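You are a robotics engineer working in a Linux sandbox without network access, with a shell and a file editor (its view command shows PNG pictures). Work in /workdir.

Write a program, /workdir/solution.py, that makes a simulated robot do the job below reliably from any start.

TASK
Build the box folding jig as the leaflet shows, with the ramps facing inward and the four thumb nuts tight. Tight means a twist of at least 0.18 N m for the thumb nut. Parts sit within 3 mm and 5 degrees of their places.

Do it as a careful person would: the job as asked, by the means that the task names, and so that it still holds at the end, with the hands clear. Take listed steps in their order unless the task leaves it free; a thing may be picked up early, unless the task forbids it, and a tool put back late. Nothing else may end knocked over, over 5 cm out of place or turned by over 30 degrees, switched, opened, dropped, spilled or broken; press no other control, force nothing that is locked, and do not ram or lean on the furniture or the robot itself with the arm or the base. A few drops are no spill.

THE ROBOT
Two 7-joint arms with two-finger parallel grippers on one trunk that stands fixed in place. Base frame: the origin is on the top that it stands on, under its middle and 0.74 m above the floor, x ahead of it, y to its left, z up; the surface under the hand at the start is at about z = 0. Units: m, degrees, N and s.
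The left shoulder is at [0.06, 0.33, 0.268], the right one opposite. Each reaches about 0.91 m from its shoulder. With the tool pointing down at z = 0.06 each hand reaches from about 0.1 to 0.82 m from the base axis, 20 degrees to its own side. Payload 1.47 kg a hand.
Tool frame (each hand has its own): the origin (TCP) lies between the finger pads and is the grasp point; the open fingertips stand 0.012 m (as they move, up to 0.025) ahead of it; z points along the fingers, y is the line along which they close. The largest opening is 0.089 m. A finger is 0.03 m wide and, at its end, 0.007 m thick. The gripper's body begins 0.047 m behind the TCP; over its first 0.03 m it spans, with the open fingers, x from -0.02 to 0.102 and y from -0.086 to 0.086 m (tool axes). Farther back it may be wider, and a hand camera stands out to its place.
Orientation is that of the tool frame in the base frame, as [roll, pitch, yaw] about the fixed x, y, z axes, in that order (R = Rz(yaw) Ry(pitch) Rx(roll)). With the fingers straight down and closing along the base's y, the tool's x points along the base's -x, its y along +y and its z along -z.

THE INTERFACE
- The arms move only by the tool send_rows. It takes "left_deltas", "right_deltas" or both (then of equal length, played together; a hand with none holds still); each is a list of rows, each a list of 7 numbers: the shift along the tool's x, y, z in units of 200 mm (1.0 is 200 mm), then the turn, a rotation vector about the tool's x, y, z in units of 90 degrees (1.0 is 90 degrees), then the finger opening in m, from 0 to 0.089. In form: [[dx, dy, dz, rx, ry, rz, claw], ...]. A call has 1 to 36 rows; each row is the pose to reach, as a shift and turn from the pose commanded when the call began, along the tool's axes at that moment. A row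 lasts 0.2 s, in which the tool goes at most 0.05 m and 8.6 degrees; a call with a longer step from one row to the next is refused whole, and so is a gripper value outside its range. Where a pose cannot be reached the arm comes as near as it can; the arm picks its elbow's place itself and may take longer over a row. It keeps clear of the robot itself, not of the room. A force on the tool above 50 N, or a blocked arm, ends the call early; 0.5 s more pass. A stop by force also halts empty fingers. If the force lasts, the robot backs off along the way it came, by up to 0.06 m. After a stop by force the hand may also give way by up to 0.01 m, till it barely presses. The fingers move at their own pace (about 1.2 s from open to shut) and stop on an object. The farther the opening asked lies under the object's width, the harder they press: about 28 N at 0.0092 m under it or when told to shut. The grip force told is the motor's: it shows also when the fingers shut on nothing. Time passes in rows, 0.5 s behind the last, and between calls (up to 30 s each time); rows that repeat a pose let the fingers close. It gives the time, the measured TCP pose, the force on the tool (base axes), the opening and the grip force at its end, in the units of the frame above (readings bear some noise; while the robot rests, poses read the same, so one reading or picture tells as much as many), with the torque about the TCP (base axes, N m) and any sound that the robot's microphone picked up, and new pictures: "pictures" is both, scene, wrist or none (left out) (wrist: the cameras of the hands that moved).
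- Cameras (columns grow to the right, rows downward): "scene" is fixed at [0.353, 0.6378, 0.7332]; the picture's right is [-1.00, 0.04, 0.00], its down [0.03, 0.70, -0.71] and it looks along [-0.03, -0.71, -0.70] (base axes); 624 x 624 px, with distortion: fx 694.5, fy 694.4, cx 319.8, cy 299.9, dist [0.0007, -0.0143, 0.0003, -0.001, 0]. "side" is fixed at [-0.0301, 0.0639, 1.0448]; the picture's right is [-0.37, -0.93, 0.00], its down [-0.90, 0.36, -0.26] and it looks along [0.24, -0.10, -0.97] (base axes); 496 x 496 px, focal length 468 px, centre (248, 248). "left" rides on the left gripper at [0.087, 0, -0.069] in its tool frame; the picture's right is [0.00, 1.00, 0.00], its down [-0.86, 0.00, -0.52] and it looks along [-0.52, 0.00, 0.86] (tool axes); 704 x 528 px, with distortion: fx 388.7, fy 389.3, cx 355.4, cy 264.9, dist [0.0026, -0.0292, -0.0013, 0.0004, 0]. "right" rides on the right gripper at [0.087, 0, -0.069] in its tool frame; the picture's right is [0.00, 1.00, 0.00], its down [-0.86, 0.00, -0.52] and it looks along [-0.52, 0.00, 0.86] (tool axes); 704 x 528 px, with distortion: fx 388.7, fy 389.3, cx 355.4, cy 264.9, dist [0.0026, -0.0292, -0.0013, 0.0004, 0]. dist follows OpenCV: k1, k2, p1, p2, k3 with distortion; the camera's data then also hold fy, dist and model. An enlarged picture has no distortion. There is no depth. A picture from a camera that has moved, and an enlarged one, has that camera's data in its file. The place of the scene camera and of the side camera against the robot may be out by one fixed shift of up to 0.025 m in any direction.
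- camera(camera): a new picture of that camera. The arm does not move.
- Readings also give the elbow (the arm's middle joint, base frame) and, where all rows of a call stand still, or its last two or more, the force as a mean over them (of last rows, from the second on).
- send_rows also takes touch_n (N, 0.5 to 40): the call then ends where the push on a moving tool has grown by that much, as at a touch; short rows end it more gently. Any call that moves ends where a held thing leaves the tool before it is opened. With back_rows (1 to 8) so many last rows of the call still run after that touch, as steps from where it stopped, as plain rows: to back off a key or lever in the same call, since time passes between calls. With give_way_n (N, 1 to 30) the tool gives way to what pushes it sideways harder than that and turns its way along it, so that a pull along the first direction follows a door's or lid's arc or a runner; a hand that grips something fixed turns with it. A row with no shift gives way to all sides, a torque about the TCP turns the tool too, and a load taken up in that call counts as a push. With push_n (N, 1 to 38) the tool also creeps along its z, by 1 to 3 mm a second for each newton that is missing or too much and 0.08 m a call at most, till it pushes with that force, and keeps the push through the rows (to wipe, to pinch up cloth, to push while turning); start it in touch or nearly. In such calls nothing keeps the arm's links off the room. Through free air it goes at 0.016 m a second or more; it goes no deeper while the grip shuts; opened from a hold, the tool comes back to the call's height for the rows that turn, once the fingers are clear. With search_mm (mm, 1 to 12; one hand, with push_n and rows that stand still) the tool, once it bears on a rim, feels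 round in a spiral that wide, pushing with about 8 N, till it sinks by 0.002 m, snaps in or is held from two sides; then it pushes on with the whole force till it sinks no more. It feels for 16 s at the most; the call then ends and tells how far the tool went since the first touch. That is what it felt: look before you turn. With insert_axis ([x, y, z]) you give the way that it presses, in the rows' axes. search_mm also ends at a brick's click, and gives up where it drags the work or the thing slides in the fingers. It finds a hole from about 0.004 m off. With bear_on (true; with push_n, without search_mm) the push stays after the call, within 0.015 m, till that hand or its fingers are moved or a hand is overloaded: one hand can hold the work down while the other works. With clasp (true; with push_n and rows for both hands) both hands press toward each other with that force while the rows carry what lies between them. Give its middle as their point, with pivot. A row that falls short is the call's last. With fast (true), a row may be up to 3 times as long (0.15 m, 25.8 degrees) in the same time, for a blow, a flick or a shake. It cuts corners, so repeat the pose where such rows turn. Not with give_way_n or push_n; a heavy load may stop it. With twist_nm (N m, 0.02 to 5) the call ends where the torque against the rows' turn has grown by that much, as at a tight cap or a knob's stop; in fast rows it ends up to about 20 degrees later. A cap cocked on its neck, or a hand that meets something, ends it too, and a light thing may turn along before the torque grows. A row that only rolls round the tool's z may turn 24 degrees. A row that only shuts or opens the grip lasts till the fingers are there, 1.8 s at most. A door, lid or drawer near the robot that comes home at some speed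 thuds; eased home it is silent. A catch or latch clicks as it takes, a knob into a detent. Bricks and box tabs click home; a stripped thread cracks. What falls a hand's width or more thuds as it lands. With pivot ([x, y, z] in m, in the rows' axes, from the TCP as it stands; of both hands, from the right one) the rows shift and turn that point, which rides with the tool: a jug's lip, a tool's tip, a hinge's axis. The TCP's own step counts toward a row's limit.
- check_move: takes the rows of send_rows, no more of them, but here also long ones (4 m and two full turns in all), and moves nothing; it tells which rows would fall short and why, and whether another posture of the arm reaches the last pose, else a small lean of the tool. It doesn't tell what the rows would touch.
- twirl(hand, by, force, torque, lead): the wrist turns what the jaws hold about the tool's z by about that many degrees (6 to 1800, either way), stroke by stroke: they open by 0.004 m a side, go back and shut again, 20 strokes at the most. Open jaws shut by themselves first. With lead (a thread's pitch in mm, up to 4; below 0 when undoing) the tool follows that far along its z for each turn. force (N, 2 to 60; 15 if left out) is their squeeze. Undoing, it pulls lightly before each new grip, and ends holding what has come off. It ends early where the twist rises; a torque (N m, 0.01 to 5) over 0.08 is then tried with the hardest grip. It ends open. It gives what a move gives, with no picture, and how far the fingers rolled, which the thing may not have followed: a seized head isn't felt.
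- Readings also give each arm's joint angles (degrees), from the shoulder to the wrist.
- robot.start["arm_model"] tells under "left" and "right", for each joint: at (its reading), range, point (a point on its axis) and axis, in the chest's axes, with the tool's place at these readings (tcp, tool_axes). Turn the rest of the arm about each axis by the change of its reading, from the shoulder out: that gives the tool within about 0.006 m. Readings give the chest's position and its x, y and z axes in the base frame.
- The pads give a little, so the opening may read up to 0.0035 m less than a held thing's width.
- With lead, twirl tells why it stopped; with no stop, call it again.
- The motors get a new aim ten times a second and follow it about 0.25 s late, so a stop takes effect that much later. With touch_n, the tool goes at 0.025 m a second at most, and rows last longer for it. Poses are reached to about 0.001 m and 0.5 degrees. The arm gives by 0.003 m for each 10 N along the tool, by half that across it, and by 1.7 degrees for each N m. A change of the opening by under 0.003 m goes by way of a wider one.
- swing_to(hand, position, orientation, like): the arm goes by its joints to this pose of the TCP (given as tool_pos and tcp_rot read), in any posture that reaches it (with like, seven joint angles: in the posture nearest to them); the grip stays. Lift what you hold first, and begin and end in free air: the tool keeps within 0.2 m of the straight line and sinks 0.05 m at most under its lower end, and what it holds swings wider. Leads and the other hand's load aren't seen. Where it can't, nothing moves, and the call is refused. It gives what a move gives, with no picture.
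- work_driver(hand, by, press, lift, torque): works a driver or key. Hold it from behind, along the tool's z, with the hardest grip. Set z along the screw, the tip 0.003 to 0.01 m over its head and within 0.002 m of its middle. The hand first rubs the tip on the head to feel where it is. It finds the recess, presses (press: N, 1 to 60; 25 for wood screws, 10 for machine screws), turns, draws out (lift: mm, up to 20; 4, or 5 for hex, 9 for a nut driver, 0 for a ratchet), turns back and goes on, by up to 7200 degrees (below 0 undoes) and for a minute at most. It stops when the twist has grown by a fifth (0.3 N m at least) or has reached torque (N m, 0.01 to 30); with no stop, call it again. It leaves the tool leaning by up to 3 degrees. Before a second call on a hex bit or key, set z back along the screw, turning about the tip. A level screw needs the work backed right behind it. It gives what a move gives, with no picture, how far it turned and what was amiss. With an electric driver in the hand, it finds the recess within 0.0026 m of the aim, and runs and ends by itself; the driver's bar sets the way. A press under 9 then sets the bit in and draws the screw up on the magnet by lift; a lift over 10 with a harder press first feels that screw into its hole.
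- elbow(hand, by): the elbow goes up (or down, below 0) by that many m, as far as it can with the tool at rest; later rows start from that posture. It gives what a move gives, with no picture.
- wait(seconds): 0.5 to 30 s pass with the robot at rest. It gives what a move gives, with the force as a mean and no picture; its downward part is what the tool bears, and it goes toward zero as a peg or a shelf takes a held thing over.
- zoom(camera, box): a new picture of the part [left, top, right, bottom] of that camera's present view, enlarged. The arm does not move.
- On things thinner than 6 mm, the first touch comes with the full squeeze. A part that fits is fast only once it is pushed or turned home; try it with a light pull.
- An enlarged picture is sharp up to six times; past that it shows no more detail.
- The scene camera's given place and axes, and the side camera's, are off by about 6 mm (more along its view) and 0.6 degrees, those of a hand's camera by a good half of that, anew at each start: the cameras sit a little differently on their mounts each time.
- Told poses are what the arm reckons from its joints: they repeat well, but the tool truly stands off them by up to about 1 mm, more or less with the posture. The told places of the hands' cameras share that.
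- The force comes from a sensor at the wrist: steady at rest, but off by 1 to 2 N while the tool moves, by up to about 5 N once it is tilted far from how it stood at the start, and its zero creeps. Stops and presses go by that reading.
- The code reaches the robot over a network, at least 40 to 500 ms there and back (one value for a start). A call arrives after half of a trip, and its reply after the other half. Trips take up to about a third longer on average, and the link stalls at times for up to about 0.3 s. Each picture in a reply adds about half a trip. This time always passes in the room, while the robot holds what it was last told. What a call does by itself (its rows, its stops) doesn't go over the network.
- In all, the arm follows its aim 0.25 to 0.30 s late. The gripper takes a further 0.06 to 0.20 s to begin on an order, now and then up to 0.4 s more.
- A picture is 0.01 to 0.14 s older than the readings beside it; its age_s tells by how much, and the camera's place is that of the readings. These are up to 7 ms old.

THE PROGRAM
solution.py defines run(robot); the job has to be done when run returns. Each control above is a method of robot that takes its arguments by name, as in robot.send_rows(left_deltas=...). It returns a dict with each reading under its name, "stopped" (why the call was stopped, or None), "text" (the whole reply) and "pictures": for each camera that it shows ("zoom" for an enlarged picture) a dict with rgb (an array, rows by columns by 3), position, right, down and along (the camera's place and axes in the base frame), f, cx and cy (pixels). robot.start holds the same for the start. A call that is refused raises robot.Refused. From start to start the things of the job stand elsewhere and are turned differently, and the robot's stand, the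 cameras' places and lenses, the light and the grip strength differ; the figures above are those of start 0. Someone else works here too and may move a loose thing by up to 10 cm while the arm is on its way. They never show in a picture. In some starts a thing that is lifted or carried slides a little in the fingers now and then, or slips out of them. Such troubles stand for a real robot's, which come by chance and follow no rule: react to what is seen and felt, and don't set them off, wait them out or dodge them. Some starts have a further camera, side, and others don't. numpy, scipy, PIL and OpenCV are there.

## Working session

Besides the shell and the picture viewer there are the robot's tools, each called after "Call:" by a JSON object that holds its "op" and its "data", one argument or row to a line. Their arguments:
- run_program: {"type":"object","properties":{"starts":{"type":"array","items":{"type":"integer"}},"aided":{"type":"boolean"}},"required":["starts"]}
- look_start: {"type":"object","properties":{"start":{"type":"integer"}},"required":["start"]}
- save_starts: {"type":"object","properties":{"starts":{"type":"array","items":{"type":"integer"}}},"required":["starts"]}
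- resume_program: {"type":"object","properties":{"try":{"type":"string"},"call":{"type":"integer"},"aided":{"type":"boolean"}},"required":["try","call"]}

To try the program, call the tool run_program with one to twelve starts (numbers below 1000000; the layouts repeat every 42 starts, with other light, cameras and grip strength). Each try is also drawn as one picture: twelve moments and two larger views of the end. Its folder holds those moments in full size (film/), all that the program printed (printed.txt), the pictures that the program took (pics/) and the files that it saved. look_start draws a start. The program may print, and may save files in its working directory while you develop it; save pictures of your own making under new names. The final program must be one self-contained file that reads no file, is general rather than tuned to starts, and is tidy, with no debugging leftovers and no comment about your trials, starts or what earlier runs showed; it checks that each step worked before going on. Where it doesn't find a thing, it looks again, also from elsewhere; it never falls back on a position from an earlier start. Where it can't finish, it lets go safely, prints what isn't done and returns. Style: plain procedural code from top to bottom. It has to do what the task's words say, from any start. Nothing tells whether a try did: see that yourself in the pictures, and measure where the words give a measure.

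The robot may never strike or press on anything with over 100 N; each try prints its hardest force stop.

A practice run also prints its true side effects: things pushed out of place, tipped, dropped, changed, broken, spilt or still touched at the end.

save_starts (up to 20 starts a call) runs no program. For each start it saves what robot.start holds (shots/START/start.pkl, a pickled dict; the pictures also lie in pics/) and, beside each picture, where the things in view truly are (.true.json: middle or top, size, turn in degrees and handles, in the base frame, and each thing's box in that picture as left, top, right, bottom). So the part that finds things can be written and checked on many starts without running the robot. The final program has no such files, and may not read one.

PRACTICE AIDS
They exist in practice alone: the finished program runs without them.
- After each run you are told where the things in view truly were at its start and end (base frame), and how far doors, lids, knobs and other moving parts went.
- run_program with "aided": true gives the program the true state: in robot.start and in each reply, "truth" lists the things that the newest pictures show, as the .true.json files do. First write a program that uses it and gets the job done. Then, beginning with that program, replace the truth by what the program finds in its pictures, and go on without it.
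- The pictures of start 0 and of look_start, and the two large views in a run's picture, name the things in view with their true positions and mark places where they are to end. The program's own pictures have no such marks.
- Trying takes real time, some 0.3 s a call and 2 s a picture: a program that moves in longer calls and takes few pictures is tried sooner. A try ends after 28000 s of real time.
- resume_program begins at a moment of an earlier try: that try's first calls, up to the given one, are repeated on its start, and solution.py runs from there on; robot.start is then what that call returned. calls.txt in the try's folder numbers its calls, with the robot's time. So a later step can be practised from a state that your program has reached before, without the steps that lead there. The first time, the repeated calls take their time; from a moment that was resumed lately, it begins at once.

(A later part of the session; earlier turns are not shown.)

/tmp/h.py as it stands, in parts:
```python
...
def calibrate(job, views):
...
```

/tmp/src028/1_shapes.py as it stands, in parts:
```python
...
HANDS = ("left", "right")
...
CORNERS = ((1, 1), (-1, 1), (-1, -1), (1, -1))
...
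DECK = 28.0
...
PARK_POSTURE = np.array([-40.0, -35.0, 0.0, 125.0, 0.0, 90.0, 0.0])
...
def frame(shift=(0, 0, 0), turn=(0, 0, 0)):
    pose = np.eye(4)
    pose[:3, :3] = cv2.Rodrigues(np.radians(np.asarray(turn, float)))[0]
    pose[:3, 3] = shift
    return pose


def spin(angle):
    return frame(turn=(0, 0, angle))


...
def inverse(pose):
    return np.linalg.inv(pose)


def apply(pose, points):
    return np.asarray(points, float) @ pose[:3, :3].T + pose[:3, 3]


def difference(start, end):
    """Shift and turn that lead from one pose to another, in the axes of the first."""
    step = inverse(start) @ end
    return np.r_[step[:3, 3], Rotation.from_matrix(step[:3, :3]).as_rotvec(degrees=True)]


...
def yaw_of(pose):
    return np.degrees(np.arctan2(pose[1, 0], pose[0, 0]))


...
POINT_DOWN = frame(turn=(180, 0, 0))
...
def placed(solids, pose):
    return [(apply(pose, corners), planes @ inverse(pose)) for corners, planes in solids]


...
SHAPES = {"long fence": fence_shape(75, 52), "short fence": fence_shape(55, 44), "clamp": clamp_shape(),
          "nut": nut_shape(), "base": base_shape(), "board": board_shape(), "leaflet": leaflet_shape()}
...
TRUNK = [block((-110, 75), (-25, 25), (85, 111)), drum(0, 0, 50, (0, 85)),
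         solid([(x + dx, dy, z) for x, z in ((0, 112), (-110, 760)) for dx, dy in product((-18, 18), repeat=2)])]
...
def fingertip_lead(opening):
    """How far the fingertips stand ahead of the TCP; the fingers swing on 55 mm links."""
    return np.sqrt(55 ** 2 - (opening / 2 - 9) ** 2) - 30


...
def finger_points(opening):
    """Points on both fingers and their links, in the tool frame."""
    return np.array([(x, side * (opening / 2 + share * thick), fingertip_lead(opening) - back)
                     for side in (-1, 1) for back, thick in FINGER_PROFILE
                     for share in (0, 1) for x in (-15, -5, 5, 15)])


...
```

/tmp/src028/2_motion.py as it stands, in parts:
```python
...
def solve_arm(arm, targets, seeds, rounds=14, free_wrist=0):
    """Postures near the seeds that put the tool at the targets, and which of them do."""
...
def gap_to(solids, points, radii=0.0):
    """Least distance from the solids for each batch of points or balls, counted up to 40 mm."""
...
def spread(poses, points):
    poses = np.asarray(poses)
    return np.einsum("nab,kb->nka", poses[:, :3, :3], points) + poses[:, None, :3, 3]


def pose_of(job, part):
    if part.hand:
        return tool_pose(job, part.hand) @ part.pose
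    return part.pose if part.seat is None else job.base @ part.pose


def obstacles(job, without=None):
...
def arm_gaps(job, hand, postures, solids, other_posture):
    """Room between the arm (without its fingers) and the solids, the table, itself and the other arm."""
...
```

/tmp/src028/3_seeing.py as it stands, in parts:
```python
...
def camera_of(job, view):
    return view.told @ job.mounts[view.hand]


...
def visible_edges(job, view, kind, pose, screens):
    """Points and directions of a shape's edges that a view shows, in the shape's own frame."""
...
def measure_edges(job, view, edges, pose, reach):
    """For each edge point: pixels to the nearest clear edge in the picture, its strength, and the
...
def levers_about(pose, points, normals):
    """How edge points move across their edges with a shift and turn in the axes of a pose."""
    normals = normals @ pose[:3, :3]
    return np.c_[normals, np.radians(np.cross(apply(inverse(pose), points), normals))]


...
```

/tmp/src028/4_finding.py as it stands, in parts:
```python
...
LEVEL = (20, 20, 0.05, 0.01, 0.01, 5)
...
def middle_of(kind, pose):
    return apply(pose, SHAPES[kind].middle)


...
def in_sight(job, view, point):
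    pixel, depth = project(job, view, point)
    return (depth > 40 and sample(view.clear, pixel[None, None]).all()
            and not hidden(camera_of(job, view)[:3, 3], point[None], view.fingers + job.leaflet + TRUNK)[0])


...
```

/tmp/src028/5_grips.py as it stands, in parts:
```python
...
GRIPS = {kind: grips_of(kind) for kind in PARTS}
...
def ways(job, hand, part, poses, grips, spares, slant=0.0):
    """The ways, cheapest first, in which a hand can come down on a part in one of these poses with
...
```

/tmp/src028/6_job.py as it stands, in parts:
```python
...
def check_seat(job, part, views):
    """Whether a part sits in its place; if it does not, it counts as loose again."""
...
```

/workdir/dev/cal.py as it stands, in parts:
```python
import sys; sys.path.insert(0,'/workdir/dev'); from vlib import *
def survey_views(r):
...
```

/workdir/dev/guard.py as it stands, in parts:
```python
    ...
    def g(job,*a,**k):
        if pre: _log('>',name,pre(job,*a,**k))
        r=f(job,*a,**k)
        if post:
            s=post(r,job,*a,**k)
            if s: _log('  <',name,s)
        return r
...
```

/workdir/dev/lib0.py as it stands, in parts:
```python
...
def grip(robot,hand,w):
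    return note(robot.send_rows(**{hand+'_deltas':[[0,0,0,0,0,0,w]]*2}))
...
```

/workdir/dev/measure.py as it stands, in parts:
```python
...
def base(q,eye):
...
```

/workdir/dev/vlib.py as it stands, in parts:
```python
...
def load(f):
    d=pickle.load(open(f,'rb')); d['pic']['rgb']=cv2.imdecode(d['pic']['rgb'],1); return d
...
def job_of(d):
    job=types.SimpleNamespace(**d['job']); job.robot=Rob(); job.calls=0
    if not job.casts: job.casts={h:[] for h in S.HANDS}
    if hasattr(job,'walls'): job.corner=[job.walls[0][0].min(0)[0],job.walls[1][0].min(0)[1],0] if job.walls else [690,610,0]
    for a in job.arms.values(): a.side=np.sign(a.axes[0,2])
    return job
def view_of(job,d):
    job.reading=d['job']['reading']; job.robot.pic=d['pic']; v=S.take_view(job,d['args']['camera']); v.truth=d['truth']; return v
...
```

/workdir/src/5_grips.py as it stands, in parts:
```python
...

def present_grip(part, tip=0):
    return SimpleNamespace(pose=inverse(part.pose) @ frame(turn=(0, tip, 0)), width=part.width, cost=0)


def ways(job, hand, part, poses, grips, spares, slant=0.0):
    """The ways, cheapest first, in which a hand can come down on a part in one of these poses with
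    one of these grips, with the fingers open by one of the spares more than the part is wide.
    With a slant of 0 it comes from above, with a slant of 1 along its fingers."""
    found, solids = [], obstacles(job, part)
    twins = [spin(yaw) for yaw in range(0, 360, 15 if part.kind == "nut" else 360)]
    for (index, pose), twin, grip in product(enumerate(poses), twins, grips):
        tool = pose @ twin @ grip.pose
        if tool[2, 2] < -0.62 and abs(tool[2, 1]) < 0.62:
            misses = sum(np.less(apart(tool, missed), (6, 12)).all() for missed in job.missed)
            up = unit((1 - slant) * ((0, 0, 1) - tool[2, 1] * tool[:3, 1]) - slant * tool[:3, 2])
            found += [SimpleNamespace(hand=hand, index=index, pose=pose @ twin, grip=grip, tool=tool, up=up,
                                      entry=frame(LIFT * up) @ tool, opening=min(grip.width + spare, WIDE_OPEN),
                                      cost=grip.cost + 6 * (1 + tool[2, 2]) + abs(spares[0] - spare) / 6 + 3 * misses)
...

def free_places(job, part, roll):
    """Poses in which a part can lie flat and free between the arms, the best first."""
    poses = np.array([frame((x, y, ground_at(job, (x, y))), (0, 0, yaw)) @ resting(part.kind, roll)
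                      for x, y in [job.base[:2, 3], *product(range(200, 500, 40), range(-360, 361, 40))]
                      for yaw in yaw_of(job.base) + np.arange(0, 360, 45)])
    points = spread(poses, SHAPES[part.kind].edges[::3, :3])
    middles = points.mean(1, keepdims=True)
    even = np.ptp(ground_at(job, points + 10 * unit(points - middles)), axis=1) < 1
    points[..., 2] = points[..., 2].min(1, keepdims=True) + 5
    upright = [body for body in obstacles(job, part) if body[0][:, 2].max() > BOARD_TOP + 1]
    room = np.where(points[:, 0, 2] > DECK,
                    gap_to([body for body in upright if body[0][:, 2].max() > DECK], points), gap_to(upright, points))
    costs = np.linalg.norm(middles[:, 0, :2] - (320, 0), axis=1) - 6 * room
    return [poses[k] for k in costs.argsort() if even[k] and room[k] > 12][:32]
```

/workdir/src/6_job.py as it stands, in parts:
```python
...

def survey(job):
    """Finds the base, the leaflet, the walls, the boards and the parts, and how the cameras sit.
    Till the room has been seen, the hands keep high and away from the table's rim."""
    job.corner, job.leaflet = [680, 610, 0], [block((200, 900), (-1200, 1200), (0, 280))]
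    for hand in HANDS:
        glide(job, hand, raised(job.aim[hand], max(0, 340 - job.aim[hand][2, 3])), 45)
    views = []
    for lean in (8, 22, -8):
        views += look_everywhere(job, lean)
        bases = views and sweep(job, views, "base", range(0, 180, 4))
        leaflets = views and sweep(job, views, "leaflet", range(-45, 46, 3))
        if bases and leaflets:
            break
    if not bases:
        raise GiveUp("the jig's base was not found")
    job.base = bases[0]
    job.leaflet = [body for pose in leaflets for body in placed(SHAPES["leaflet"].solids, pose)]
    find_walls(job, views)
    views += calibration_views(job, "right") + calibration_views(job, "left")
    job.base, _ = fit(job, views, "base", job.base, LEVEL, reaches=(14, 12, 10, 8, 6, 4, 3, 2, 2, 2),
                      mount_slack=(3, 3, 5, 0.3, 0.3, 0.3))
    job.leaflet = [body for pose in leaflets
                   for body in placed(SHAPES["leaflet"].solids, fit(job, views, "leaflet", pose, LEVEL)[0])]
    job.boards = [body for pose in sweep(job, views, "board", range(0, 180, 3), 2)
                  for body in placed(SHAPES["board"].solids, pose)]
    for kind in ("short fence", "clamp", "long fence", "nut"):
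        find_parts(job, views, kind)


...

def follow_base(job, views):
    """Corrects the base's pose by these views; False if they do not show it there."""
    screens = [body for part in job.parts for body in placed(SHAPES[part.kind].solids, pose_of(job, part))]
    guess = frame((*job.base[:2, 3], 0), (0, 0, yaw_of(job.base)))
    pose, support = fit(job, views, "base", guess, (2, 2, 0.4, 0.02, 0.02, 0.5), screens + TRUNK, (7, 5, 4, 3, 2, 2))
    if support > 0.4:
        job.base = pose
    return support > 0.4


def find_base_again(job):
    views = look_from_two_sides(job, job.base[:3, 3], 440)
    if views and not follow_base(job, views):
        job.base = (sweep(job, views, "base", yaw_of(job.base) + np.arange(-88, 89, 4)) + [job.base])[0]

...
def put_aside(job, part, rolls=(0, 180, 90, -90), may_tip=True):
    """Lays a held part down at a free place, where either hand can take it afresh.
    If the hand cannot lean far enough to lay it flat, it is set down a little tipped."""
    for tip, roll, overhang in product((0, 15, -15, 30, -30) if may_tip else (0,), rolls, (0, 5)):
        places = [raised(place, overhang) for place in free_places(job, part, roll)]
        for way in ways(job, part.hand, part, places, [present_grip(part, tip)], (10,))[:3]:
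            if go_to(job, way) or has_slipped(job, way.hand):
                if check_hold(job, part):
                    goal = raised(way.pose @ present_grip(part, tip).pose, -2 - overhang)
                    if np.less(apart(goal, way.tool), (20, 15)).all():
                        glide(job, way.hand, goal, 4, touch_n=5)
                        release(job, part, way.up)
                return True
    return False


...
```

```bash
cd /workdir && cat > /tmp/i.py <<'E'
import os; os.environ['OMP_NUM_THREADS']=os.environ['OPENBLAS_NUM_THREADS']='1'
import sys,re; sys.path.insert(0,'/workdir/dev'); from vlib import *
loc=S.locate; R=[]
def locate(job,v,p,g,*a,**k):
    r=loc(job,v,p,g,*a,**k)
    if len(g)<30: R.append((p.kind,S.difference(g[0],r[0]),r[1]))
    return r
S.locate=locate
for r in sys.argv[1:]:
    L=open(r+'/log.txt').read().split('\n'); R.clear(); bad=0
    for i,l in enumerate(L):
        if l.startswith('> inspect'):
            ids=[int(m.group(1)) for x in L[i:i+25] for m in [re.match(r'#(\d+) camera',x)] if m][:2]
            ds=[load(r+'/v%04d.pkl'%k) for k in ids]; job=job_of(ds[-1]); vs=[view_of(job,d) for d in ds]
            assert S.follow_base(job,vs)
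            bad+=sum(not S.check_seat(job,p,vs) for p in list(job.parts) if p.kind in l and p.seat is not None)+sum(bool(p.skew) for p in job.parts)
    D=np.array([x[1] for x in R if x[0]!='nut']); N=np.array([x[1] for x in R if x[0]=='nut'])
    print(r[5:],'bad',bad,'z %.1f..%.1f xy %.1f rot %.1f'%(D[:,2].min(),D[:,2].max(),np.hypot(D[:,0],D[:,1]).max(),np.linalg.norm(D[:,3:],axis=1).max()),'nut z %.1f..%.1f'%(N[:,2].min(),N[:,2].max()),'q %.2f'%min(x[2] for x in R),flush=True)
E
R="runs/028_start62 runs/027_start93 runs/027_start53 runs/028_start63 runs/028_start101 runs/027_start127"
python3 /tmp/i.py $R
cat > /tmp/e.py <<'E'
import sys; sys.path.insert(0,'/workdir/dev'); from ed import *
fn('follow_base','''
def follow_base(job, views):
    """Corrects the base's pose by the first of these views that shows it there; False if none does.
    Each view is off by the play of its arm, so the others are shifted to agree with that one."""
    screens = TRUNK + [body for part in job.parts for body in placed(SHAPES[part.kind].solids, pose_of(job, part))]
    guess, found = frame((*job.base[:2, 3], 0), (0, 0, yaw_of(job.base))), False
    for view in views:
        pose, support = fit(job, [view], "base", guess, (2, 2, 0.4, 0.02, 0.02, 0.5), screens, (7, 5, 4, 3, 2, 2))
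        if support > 0.4:
            job.base, found = job.base if found else pose, True
            shift = job.base @ inverse(pose)
            view.told, view.fingers = shift @ view.told, placed(view.fingers, shift)
    return found
''')
fn('fit','''
def fit(job, views, kind, guess, slack, screens=(), reaches=(5, 4, 3, 2, 2), axes=np.eye(4)):
    """Moves a shape, within the slack along the axes, till its edges lie on those in the views.
    Returns the pose and the share of its edges that were found."""
    model, pose, support = SHAPES[kind], guess, 0.0
    middle = frame(model.middle)
    middle[:3, :3] = guess[:3, :3].T @ axes[:3, :3]
    stiffness = 1 / np.square(slack)
    for reach in reaches:
        pull = difference(pose @ middle, guess @ middle) * stiffness
        matrix, found = np.diag(stiffness), [np.zeros(5)]
        for view in views:
            edges = visible_edges(job, view, kind, pose, list(screens))
            if len(edges):
                misses, strength, normals = measure_edges(job, view, edges, pose, reach)
                levers = levers_about(pose @ middle, apply(pose, edges[:, :3]), normals)
                scatter = 0.3 * reach + model.roughness * np.linalg.norm(normals, axis=1)
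                agreement = strength / (1 + (misses / (1.5 * scatter)) ** 2) ** 2
                weighted = levers.T * agreement * strength / (3 * scatter ** 2)
                matrix, pull = matrix + weighted @ levers, pull + weighted @ misses
                found.append(agreement)
        step = frame(*np.linalg.solve(matrix, pull).reshape(2, 3))
        pose, support = pose @ middle @ step @ inverse(middle), np.concatenate(found).mean()
    return pose, support
''')
sub('''def survey(job):
''','''def calibrate(job, views):
    """Finds how the cameras sit on their mounts: so that all views show the base in one place."""
    studs, sightings = np.array([(101 * sx, 81 * sy, DECK) for sx, sy in CORNERS]), []
    for view in views:
        fits = [fit(job, [view], "base", frame((6 * sx, 6 * sy, 0)) @ job.base, (20, 20, 10, 0.5, 0.5, 5),
                    reaches=(14, 10, 8, 6, 4, 3, 2, 2))
                for sx, sy in ((0, 0), *CORNERS) if in_sight(job, view, job.base[:3, 3])]
        pose, support = max(fits, key=lambda result: result[1], default=(None, 0))
        if support > 0.5:
            sightings.append((view, apply(inverse(camera_of(job, view)) @ pose, studs)))

    def adopt(values):
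        job.base = frame((*values[:2], 0), (0, 0, values[2]))
        job.mounts = {hand: frame(*mount) for hand, mount in zip(HANDS, values[3:].reshape(2, 2, 3))}
        misses = [(apply(camera_of(job, view), seen) - apply(job.base, studs)) * (330 / seen[:, 2].mean()) ** 2
                  for view, seen in sightings]
        return np.r_[np.ravel(misses), values[3:] / np.tile((3, 3, 5, 0.3, 0.3, 0.3), 2)]

    adopt(least_squares(adopt, np.r_[job.base[:2, 3], yaw_of(job.base), np.zeros(12)], loss="soft_l1", f_scale=2).x)


def survey(job):
''')
sub('''    job.base, _ = fit(job, views, "base", job.base, LEVEL, reaches=(14, 12, 10, 8, 6, 4, 3, 2, 2, 2),
                      mount_slack=(3, 3, 5, 0.3, 0.3, 0.3))
''','''    calibrate(job, views)
''')
fn('present_grip','''
def present_grip(part, tip=0):
    """The grip that holds a part, or one that is tipped from it about the part's middle."""
    pivot = frame(middle_of(part.kind, part.pose))
    pose = inverse(part.pose) @ pivot @ frame(turn=(0, tip, 0)) @ inverse(pivot)
    return SimpleNamespace(pose=pose, width=part.width, cost=0)
''')
E
python3 /tmp/e.py;  python3 /tmp/i.py $R
```

```text
028_start62 bad 5 z -0.7..4.7 xy 2.0 rot 1.9 nut z -0.6..1.3 q 0.61
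027_start93 bad 0 z 0.3..2.5 xy 1.2 rot 1.2 nut z -0.0..1.2 q 0.55
027_start53 bad 0 z -0.2..2.4 xy 1.0 rot 1.5 nut z -0.0..1.2 q 0.56
028_start63 bad 0 z -0.6..1.1 xy 1.0 rot 1.5 nut z -0.9..1.2 q 0.52
028_start101 bad 0 z -0.2..1.5 xy 1.0 rot 1.6 nut z -0.5..1.7 q 0.53
027_start127 bad 0 z -0.2..1.4 xy 0.8 rot 2.9 nut z -0.4..2.3 q 0.56
028_start62 bad 0 z -0.9..1.4 xy 1.2 rot 1.2 nut z -1.4..1.0 q 0.60
027_start93 bad 0 z -0.1..0.9 xy 0.9 rot 1.5 nut z -0.2..1.5 q 0.57
027_start53 bad 0 z -0.4..0.9 xy 1.3 rot 1.1 nut z -0.4..1.0 q 0.56
028_start63 bad 0 z -0.1..1.3 xy 1.0 rot 1.1 nut z -1.0..0.7 q 0.57
028_start101 bad 0 z -0.3..0.8 xy 0.9 rot 1.3 nut z -0.7..0.5 q 0.56
027_start127 bad 0 z -0.8..0.8 xy 1.0 rot 1.1 nut z -1.2..1.1 q 0.62
```

```bash
cd /workdir && cat > /tmp/e.py <<'E'
import sys; sys.path.insert(0,'/workdir/dev'); from ed import *
sub('''range(0, 360, 15 if part.kind == "nut" else 360)]''','''range(0, 360, 15 if part.kind == "nut" and grips[0].width else 360)]''')
sub('''def free_places(job, part, roll):
''','''def slides(job, part):
    """Shifts along the ground, the best first, that take a part past everything to where it can be gripped."""
    points = apply(part.pose, SHAPES[part.kind].edges[::3, :3])
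    solids = [body for body in obstacles(job, part) if body[0][:, 2].max() > points[:, 2].min() + 4]
    least = min(2, gap_to(solids, points[None])[0]) - 1
    shifts = [apply(spin(bearing), (length, 0, 0)) for bearing in range(0, 360, 20) for length in (45, 90)]
    shifts = [shift for shift in shifts if gap_to(solids, points + np.linspace(0, shift, 10)[:, None]).min() > least]
    poses = [frame(shift) @ part.pose for shift in shifts]
    grips = [grip for grip in GRIPS[part.kind] if grip.cost < 5]
    picks = by_cost(way for hand in HANDS for way in ways(job, hand, part, poses, grips, (16,)))
    return [shifts[index] for index in dict.fromkeys(way.index for way in picks)]


def presses(part):
    """Poses of the tool, in a part's frame, in which the shut fingertips rest on its top."""
    points, found = apply(part.pose, SHAPES[part.kind].edges[:, :3]), []
    top = points[points[:, 2] > points[:, 2].max() - 1.5]
    offsets = top - top.mean(0)
    for offset in [np.zeros(3), *0.75 * offsets[(offsets[:, :2] @ np.transpose(CORNERS)).argmax(0)]]:
        for yaw, roll, pitch in product(range(0, 360, 30), (0, -35, 35), (0, -25, 25, -45, 45)):
            tool = frame(top.mean(0) + offset, (0, 0, yaw)) @ POINT_DOWN @ frame(turn=(roll, pitch, 0))
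            tool = tool @ frame((15 * np.sign(pitch), -7 * np.sign(roll), -fingertip_lead(0)))
            found.append(SimpleNamespace(pose=inverse(part.pose) @ tool, width=0, cost=np.linalg.norm(offset) / 8))
    return found


def drags(job, part):
    """Ways, the cheapest first, to press on a part and slide it by a shift to where it can be gripped."""
    shifts, solids, grips = slides(job, part), obstacles(job, part), presses(part)
    for way in by_cost(way for hand in HANDS for way in ways(job, hand, part, [part.pose], grips, (0,), 0.7)):
        for shift in shifts:
            tools = np.array([frame(share * shift) @ way.tool for share in (0.2, 0.4, 0.6, 0.8, 1)]
                             + [frame(shift) @ way.entry])
            postures, reached = solve_arm(job.arms[way.hand], tools, [way.posture] * len(tools))
            if (reached.all() and arm_gaps(job, way.hand, postures, solids, PARK_POSTURE).min() > 3
                    and gap_to(solids, spread(tools, finger_points(0))).min() > 1):
                yield way, shift
                break


def free_places(job, part, roll):
''')
E
python3 /tmp/e.py; cat > /tmp/j.py <<'E'
import os; os.environ['OMP_NUM_THREADS']=os.environ['OPENBLAS_NUM_THREADS']='1'
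import sys; sys.path.insert(0,'/workdir/dev'); from vlib import *
for f in sorted(glob.glob('/tmp/mc/*.pkl'))[int(sys.argv[1])::2]:
    job,p=pickle.load(open(f,'rb')); t=time.time(); sl=S.slides(job,p); t1=time.time()-t
    r=next(S.drags(job,p),None)
    print(f[8:],p.kind,S.middle_of(p.kind,p.pose).round(),len(sl),'%.0f %.0fs'%(t1,time.time()-t-t1),end=' ')
    if r: w,s=r; print(w.hand,'%.0f'%w.cost,w.tool[:3,2].round(1),w.tool[2,1].round(1),s.round(),w.posture.round(),'low %.1f'%S.apply(w.tool,S.finger_points(0))[:,2].min(),flush=True)
    else: print('NONE',flush=True)
E
(timeout 550 python3 /tmp/j.py 0 > /tmp/h1.txt 2>&1 &) ; timeout 550 python3 /tmp/j.py 1 > /tmp/h2.txt 2>&1; sleep 20; cat /tmp/h1.txt /tmp/h2.txt
```

```text
1_1051.pkl long fence [519. 555.  26.] 11 2 5s left 2 [-0.2  0.4 -0.9] 0.0 [ -8. -44.   0.] [-13.  18.  -2. 109. -27.  62. -61.] low 52.0
1_152.pkl clamp [ 184. -281.    6.] 9 1 7s right 5 [ 0.1 -0.7 -0.7] -0.6 [16. 89.  0.] [ 61. -15.   2. 161. -22.  73. -73.] low 12.0
1_411.pkl nut [ 112. -397.    7.] 3 29 32s right 5 [-0.3  0.6 -0.7] 0.6 [-16. -89.   0.] [-59. -10.   1. 156.   5.  78.  59.] low 14.0
1_480.pkl long fence [603.  79.  26.] 9 1 3s left 2 [-0.2 -0.4 -0.9] 0.0 [-16.  89.   0.] [12. 34.  3. 85. 24. 70. 64.] low 52.0
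1_576.pkl nut [ 121. -270.    7.] 6 25 27s NONE
1_601.pkl short fence [ 88. 226.  22.] 14 4 7s left 2 [-0.4  0.6 -0.7] -0.6 [ 16. -89.   0.] [ 64. -12.   1. 151.   7.  84.  61.] low 44.0
1_671.pkl clamp [ 166. -308.    6.] 4 1 7s right 8 [-0.3 -0.5 -0.8] -0.6 [-16.  89.   0.] [ 45. -19.  -1. 161.  -9.  72. -99.] low 12.0
1_821.pkl short fence [138. 387.  22.] 10 3 6s left 2 [-0.6 -0.4 -0.7] 0.0 [23. 39.  0.] [-32. -14.   0. 152.  -1.  86.  -1.] low 44.0
1_151.pkl clamp [ 192. -290.    6.] 7 1 7s right 5 [ 0.1 -0.7 -0.7] -0.6 [-16.  89.   0.] [ 59. -16.   2. 163. -24.  73. -74.] low 12.0
1_262.pkl clamp [ 206. -185.    6.] 4 1 4s left 3 [-0.5  0.3 -0.8] 0.6 [-34. -29.   0.] [ 64.  58.  -1.  52.  19. 100. -59.] low 12.0
1_46.pkl nut [ 562. -278.    7.] 6 18 22s right 3 [ 0.   0.6 -0.8] -0.6 [-16. -89.   0.] [-10.  23.  -3. 114.  42.  60. -39.] low 14.0
1_52.pkl nut [ 718. -310.    7.] 5 16 18s right 5 [ 0.4  0.6 -0.7] 0.6 [-85. -31.   0.] [-22.  34.  10. 101.  56.  42. 124.] low 14.0
1_597.pkl short fence [112. 444.  22.] 13 3 8s left 2 [-0.5 -0.3 -0.8] -0.6 [42. 15.  0.] [-47. -21.   4. 156.  -7.  79.  80.] low 44.0
1_612.pkl clamp [ 61. -31.   6.] 11 1 4s left 4 [-0.6  0.4 -0.7] 0.0 [ 45. -78.   0.] [  30.   29.   42.  115.   10.   77. -142.] low 12.0
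1_771.pkl short fence [213. 195.  22.] 12 3 5s right 1 [-0. -0. -1.] 0.0 [-45. -78.   0.] [ 71.  20.   3. 107.  -1.  54. 105.] low 44.0
1_969.pkl nut [ 219. -268.    7.] 6 25 28s right 6 [-0.1 -0.7 -0.7] -0.6 [-16.  89.   0.] [  59.   -8.   -1.  154.  -18.   75. -140.] low 14.0
```

```bash
cd /workdir && wc -l src/*.py && cat src/5_grips.py
```

```text
  261 src/1_shapes.py
  328 src/2_motion.py
  183 src/3_seeing.py
  262 src/4_finding.py
  190 src/5_grips.py
  555 src/6_job.py
 1779 total


# ---------------------------------------------------------------- choosing grips

LIFT = 70.0


def grip_places(kind):
    """Where a part can be held: a frame (y across the part, z toward the hand), the width there,
    how far the fingers may reach past it, how they may lean, and a cost."""
    leans = range(-45, 46, 15)
    if kind == "nut":
        return [(frame((0, 0, 7)), 29.5, (4.7, 1.5, -1.5), leans, 0),
                (frame((0, 0, 7)), 29.5, (8, 4.7), (-75, -60, 60, 75), 0),
                (spin(90) @ frame((0, 0, 7), (180, 0, 0)), 29.5, (5.8,), (-45, 45), 0),
                (frame((0, 0, 16), (0, 90, 0)), 29.5, (13,), (-45, 45), 0)]
    if kind == "clamp":
        return ([(frame((-5.3, -5.3, 6), (0, 0, -45)), 48.5, (4, 1), (0,), 0)]
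                + [(spin(yaw) @ frame((-31, 0, 6)), 24, (4, 1), leans, 3) for yaw in (0, 90)]
                + [(spin(yaw) @ frame((-15, 0, 6), (0, 0, 90)), 53.5, (4,), leans, 6) for yaw in (0, 90)])
    body, _, height = SHAPES[kind].solids[1][0].max(0)
    places = []
    for x in (0, 13 - body, body - 13):
        places += [(frame((x, 0, 24)), 30, (11, -2), leans, abs(x) / 12),
                   (frame((x, 0, 12), (180, 0, 0)), 30, (11,), leans, abs(x) / 12)]
        places += [(frame((x, 0, height / 2), (roll, 0, 0)), height, (12.5, 5.5), leans[1:-1], abs(x) / 12)
                   for roll in (90, -90)]
    return places


def grips_of(kind):
    """Poses of the tool in a part's frame."""
    grips = []
    for place, width, depths, leans, cost in grip_places(kind):
        for lean, depth, facing in product(leans, depths, (0, 180)):
            low_corner, advance = -15 if lean > 0 else 15, 20 * np.sin(np.radians(lean))
            pose = (place @ spin(facing) @ POINT_DOWN @ frame((low_corner + advance, 0, depth), (0, lean, 0))
                    @ frame((-low_corner, 0, -fingertip_lead(width))))
            room = min(gap_to(SHAPES[kind].solids, spread([pose], finger_points(width + 8)))[0],
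                       gap_to(SHAPES[kind].solids, spread([pose], HAND_BALLS[:, :3]), HAND_BALLS[:, 3])[0] - 4)
            if room > 2:
                grips.append(SimpleNamespace(pose=pose, width=width, upright=place[2, 2] > 0.9,
                                             cost=cost + abs(lean) / 10 + 2 * depths.index(depth) ** 2))
    return grips


GRIPS = {kind: grips_of(kind) for kind in PARTS}


def by_cost(options):
    return sorted(options, key=lambda option: option.cost)


def present_grip(part, tip=0):
    """The grip that holds a part, or one that is tipped from it about the part's middle."""
    pivot = frame(middle_of(part.kind, part.pose))
    pose = inverse(part.pose) @ pivot @ frame(turn=(0, tip, 0)) @ inverse(pivot)
    return SimpleNamespace(pose=pose, width=part.width, cost=0)


def ways(job, hand, part, poses, grips, spares, slant=0.0):
    """The ways, cheapest first, in which a hand can come down on a part in one of these poses with
    one of these grips, with the fingers open by one of the spares more than the part is wide.
    With a slant of 0 it comes from above, with a slant of 1 along its fingers."""
    found, solids = [], obstacles(job, part)
    twins = [spin(yaw) for yaw in range(0, 360, 15 if part.kind == "nut" and grips[0].width else 360)]
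    for (index, pose), twin, grip in product(enumerate(poses), twins, grips):
        tool = pose @ twin @ grip.pose
        if tool[2, 2] < -0.62 and abs(tool[2, 1]) < 0.62:
            misses = sum(np.less(apart(tool, missed), (6, 12)).all() for missed in job.missed)
            up = unit((1 - slant) * ((0, 0, 1) - tool[2, 1] * tool[:3, 1]) - slant * tool[:3, 2])
            found += [SimpleNamespace(hand=hand, index=index, pose=pose @ twin, grip=grip, tool=tool, up=up,
                                      entry=frame(LIFT * up) @ tool, opening=min(grip.width + spare, WIDE_OPEN),
                                      cost=grip.cost + 6 * (1 + tool[2, 2]) + abs(spares[0] - spare) / 6 + 3 * misses)
                      for spare in spares]
    fingers = {opening: finger_points(opening) for opening in {size for way in found for size in (way.opening, way.grip.width)}}
    clear = []
    for first in range(0, len(found), 200):
        batch = found[first:first + 200]
        shut = np.array([apply(way.tool, fingers[way.grip.width]) for way in batch])
        wide = np.array([apply(way.tool, fingers[way.opening]) for way in batch])
        ups = np.array([way.up for way in batch])[:, None]
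        below = np.minimum(gap_to(solids, np.hstack([shut, wide])), shut[..., 2].min(1))
        beside = gap_to(solids, np.hstack([wide + rise * ups for rise in (4, 20, 40)]))
        load = spread([way.pose for way in batch], SHAPES[part.kind].edges[::5, :3])
        own = np.minimum(gap_to(COLUMNS, wide + LIFT * ups) - 2 * COLUMN_MARGIN,
                         gap_to(TRUNK, np.hstack([load + rise * ups for rise in (20, 45, LIFT)])))
        for way, low, side, room in zip(batch, below, beside, own):
            way.cost += 6 * max(0, 1 - side / 5.5) ** 2 + 25 * (room < 1)
            if low > 0.6 and side > 1.2:
                clear.append(way)
    clear, good = by_cost(clear), []
    for first in range(0, len(clear), 120):
        batch = clear[first:first + 120]
        costs, postures = reach_options(job, hand, [way.entry for way in batch], [way.tool for way in batch], solids)
        for way, cost, posture in zip(batch, costs, postures):
            way.cost, way.posture = way.cost + cost, posture
        good += [way for way in batch if way.cost < 60]
        if len(good) > 30:
            break
    return by_cost(good)


def second_grips(kind, grip):
    """Upright grips, the best first, that the other hand can take while this grip holds."""
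    def balls(pose, opening):
        return spread([pose], np.vstack([finger_points(opening), HAND_BALLS[:, :3]]))

    first, fingers = balls(grip.pose, grip.width + 10), placed(finger_solids(grip.width), grip.pose)
    radii = np.r_[np.zeros(first.shape[1] - len(HAND_BALLS)), HAND_BALLS[:, 3]]
    rated, body = [], radii > 0
    for other in GRIPS[kind]:
        if other.upright and gap_to(fingers, spread([other.pose], finger_points(other.width)))[0] > 3:
            second = balls(other.pose, other.width + 20)
            bodies = ball_gap(first[:, body], radii[body], second[:, body], radii[body])[0]
            if bodies > 15 and ball_gap(first, radii, second, radii)[0] > 8:
                rated.append((other.cost + max(0, 45 - bodies) / 5, other))
    return sorted(rated, key=lambda entry: entry[0])


def best_pick(job, part, targets):
    """The best way to pick a part up, counting what it then takes to bring it to one of the targets.
    In a cramped spot the hand comes in on a slant, and its fingers may have to straddle an arm's column."""
    picks, best = [], None
    for slant, spares in ((0, (16, 8)), (1, (16, 8, 59)), (0.5, (16, 8))):
        if all(way.cost > 14 for way in picks):
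            picks += [way for hand in HANDS for way in ways(job, hand, part, [part.pose], GRIPS[part.kind], spares, slant)]
    for way in by_cost({(way.hand, id(way.grip)): way for way in reversed(by_cost(picks))}.values()):
        if best is None or way.cost + way.grip.cost < best.cost:
            puts = ways(job, way.hand, part, targets, [way.grip], (7,))
            passes = [] if way.grip.upright else second_grips(part.kind, way.grip)
            way.cost += min(puts[0].cost if puts else 25 if way.grip.upright else 50, 25 + passes[0][0] if passes else 50)
            best = way if best is None or way.cost < best.cost else best
    return best


def slides(job, part):
    """Shifts along the ground, the best first, that take a part past everything to where it can be gripped."""
    points = apply(part.pose, SHAPES[part.kind].edges[::3, :3])
    solids = [body for body in obstacles(job, part) if body[0][:, 2].max() > points[:, 2].min() + 4]
    least = min(2, gap_to(solids, points[None])[0]) - 1
    shifts = [apply(spin(bearing), (length, 0, 0)) for bearing in range(0, 360, 20) for length in (45, 90)]
    shifts = [shift for shift in shifts if gap_to(solids, points + np.linspace(0, shift, 10)[:, None]).min() > least]
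    poses = [frame(shift) @ part.pose for shift in shifts]
    grips = [grip for grip in GRIPS[part.kind] if grip.cost < 5]
    picks = by_cost(way for hand in HANDS for way in ways(job, hand, part, poses, grips, (16,)))
    return [shifts[index] for index in dict.fromkeys(way.index for way in picks)]


def presses(part):
    """Poses of the tool, in a part's frame, in which the shut fingertips rest on its top."""
    points, found = apply(part.pose, SHAPES[part.kind].edges[:, :3]), []
    top = points[points[:, 2] > points[:, 2].max() - 1.5]
    offsets = top - top.mean(0)
    for offset in [np.zeros(3), *0.75 * offsets[(offsets[:, :2] @ np.transpose(CORNERS)).argmax(0)]]:
        for yaw, roll, pitch in product(range(0, 360, 30), (0, -35, 35), (0, -25, 25, -45, 45)):
            tool = frame(top.mean(0) + offset, (0, 0, yaw)) @ POINT_DOWN @ frame(turn=(roll, pitch, 0))
            tool = tool @ frame((15 * np.sign(pitch), -7 * np.sign(roll), -fingertip_lead(0)))
            found.append(SimpleNamespace(pose=inverse(part.pose) @ tool, width=0, cost=np.linalg.norm(offset) / 8))
    return found


def drags(job, part):
    """Ways, the cheapest first, to press on a part and slide it by a shift to where it can be gripped."""
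    shifts, solids, grips = slides(job, part), obstacles(job, part), presses(part)
    for way in by_cost(way for hand in HANDS for way in ways(job, hand, part, [part.pose], grips, (0,), 0.7)):
        for shift in shifts:
            tools = np.array([frame(share * shift) @ way.tool for share in (0.2, 0.4, 0.6, 0.8, 1)]
                             + [frame(shift) @ way.entry])
            postures, reached = solve_arm(job.arms[way.hand], tools, [way.posture] * len(tools))
            if (reached.all() and arm_gaps(job, way.hand, postures, solids, PARK_POSTURE).min() > 3
                    and gap_to(solids, spread(tools, finger_points(0))).min() > 1):
                yield way, shift
                break


def free_places(job, part, roll):
    """Poses in which a part can lie flat and free between the arms, the best first."""
    poses = np.array([frame((x, y, ground_at(job, (x, y))), (0, 0, yaw)) @ resting(part.kind, roll)
                      for x, y in [job.base[:2, 3], *product(range(200, 500, 40), range(-360, 361, 40))]
                      for yaw in yaw_of(job.base) + np.arange(0, 360, 45)])
    points = spread(poses, SHAPES[part.kind].edges[::3, :3])
    middles = points.mean(1, keepdims=True)
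    even = np.ptp(ground_at(job, points + 10 * unit(points - middles)), axis=1) < 1
    points[..., 2] = points[..., 2].min(1, keepdims=True) + 5
    upright = [body for body in obstacles(job, part) if body[0][:, 2].max() > BOARD_TOP + 1]
    room = np.where(points[:, 0, 2] > DECK,
                    gap_to([body for body in upright if body[0][:, 2].max() > DECK], points), gap_to(upright, points))
    costs = np.linalg.norm(middles[:, 0, :2] - (320, 0), axis=1) - 6 * room
    return [poses[k] for k in costs.argsort() if even[k] and room[k] > 12][:32]
```

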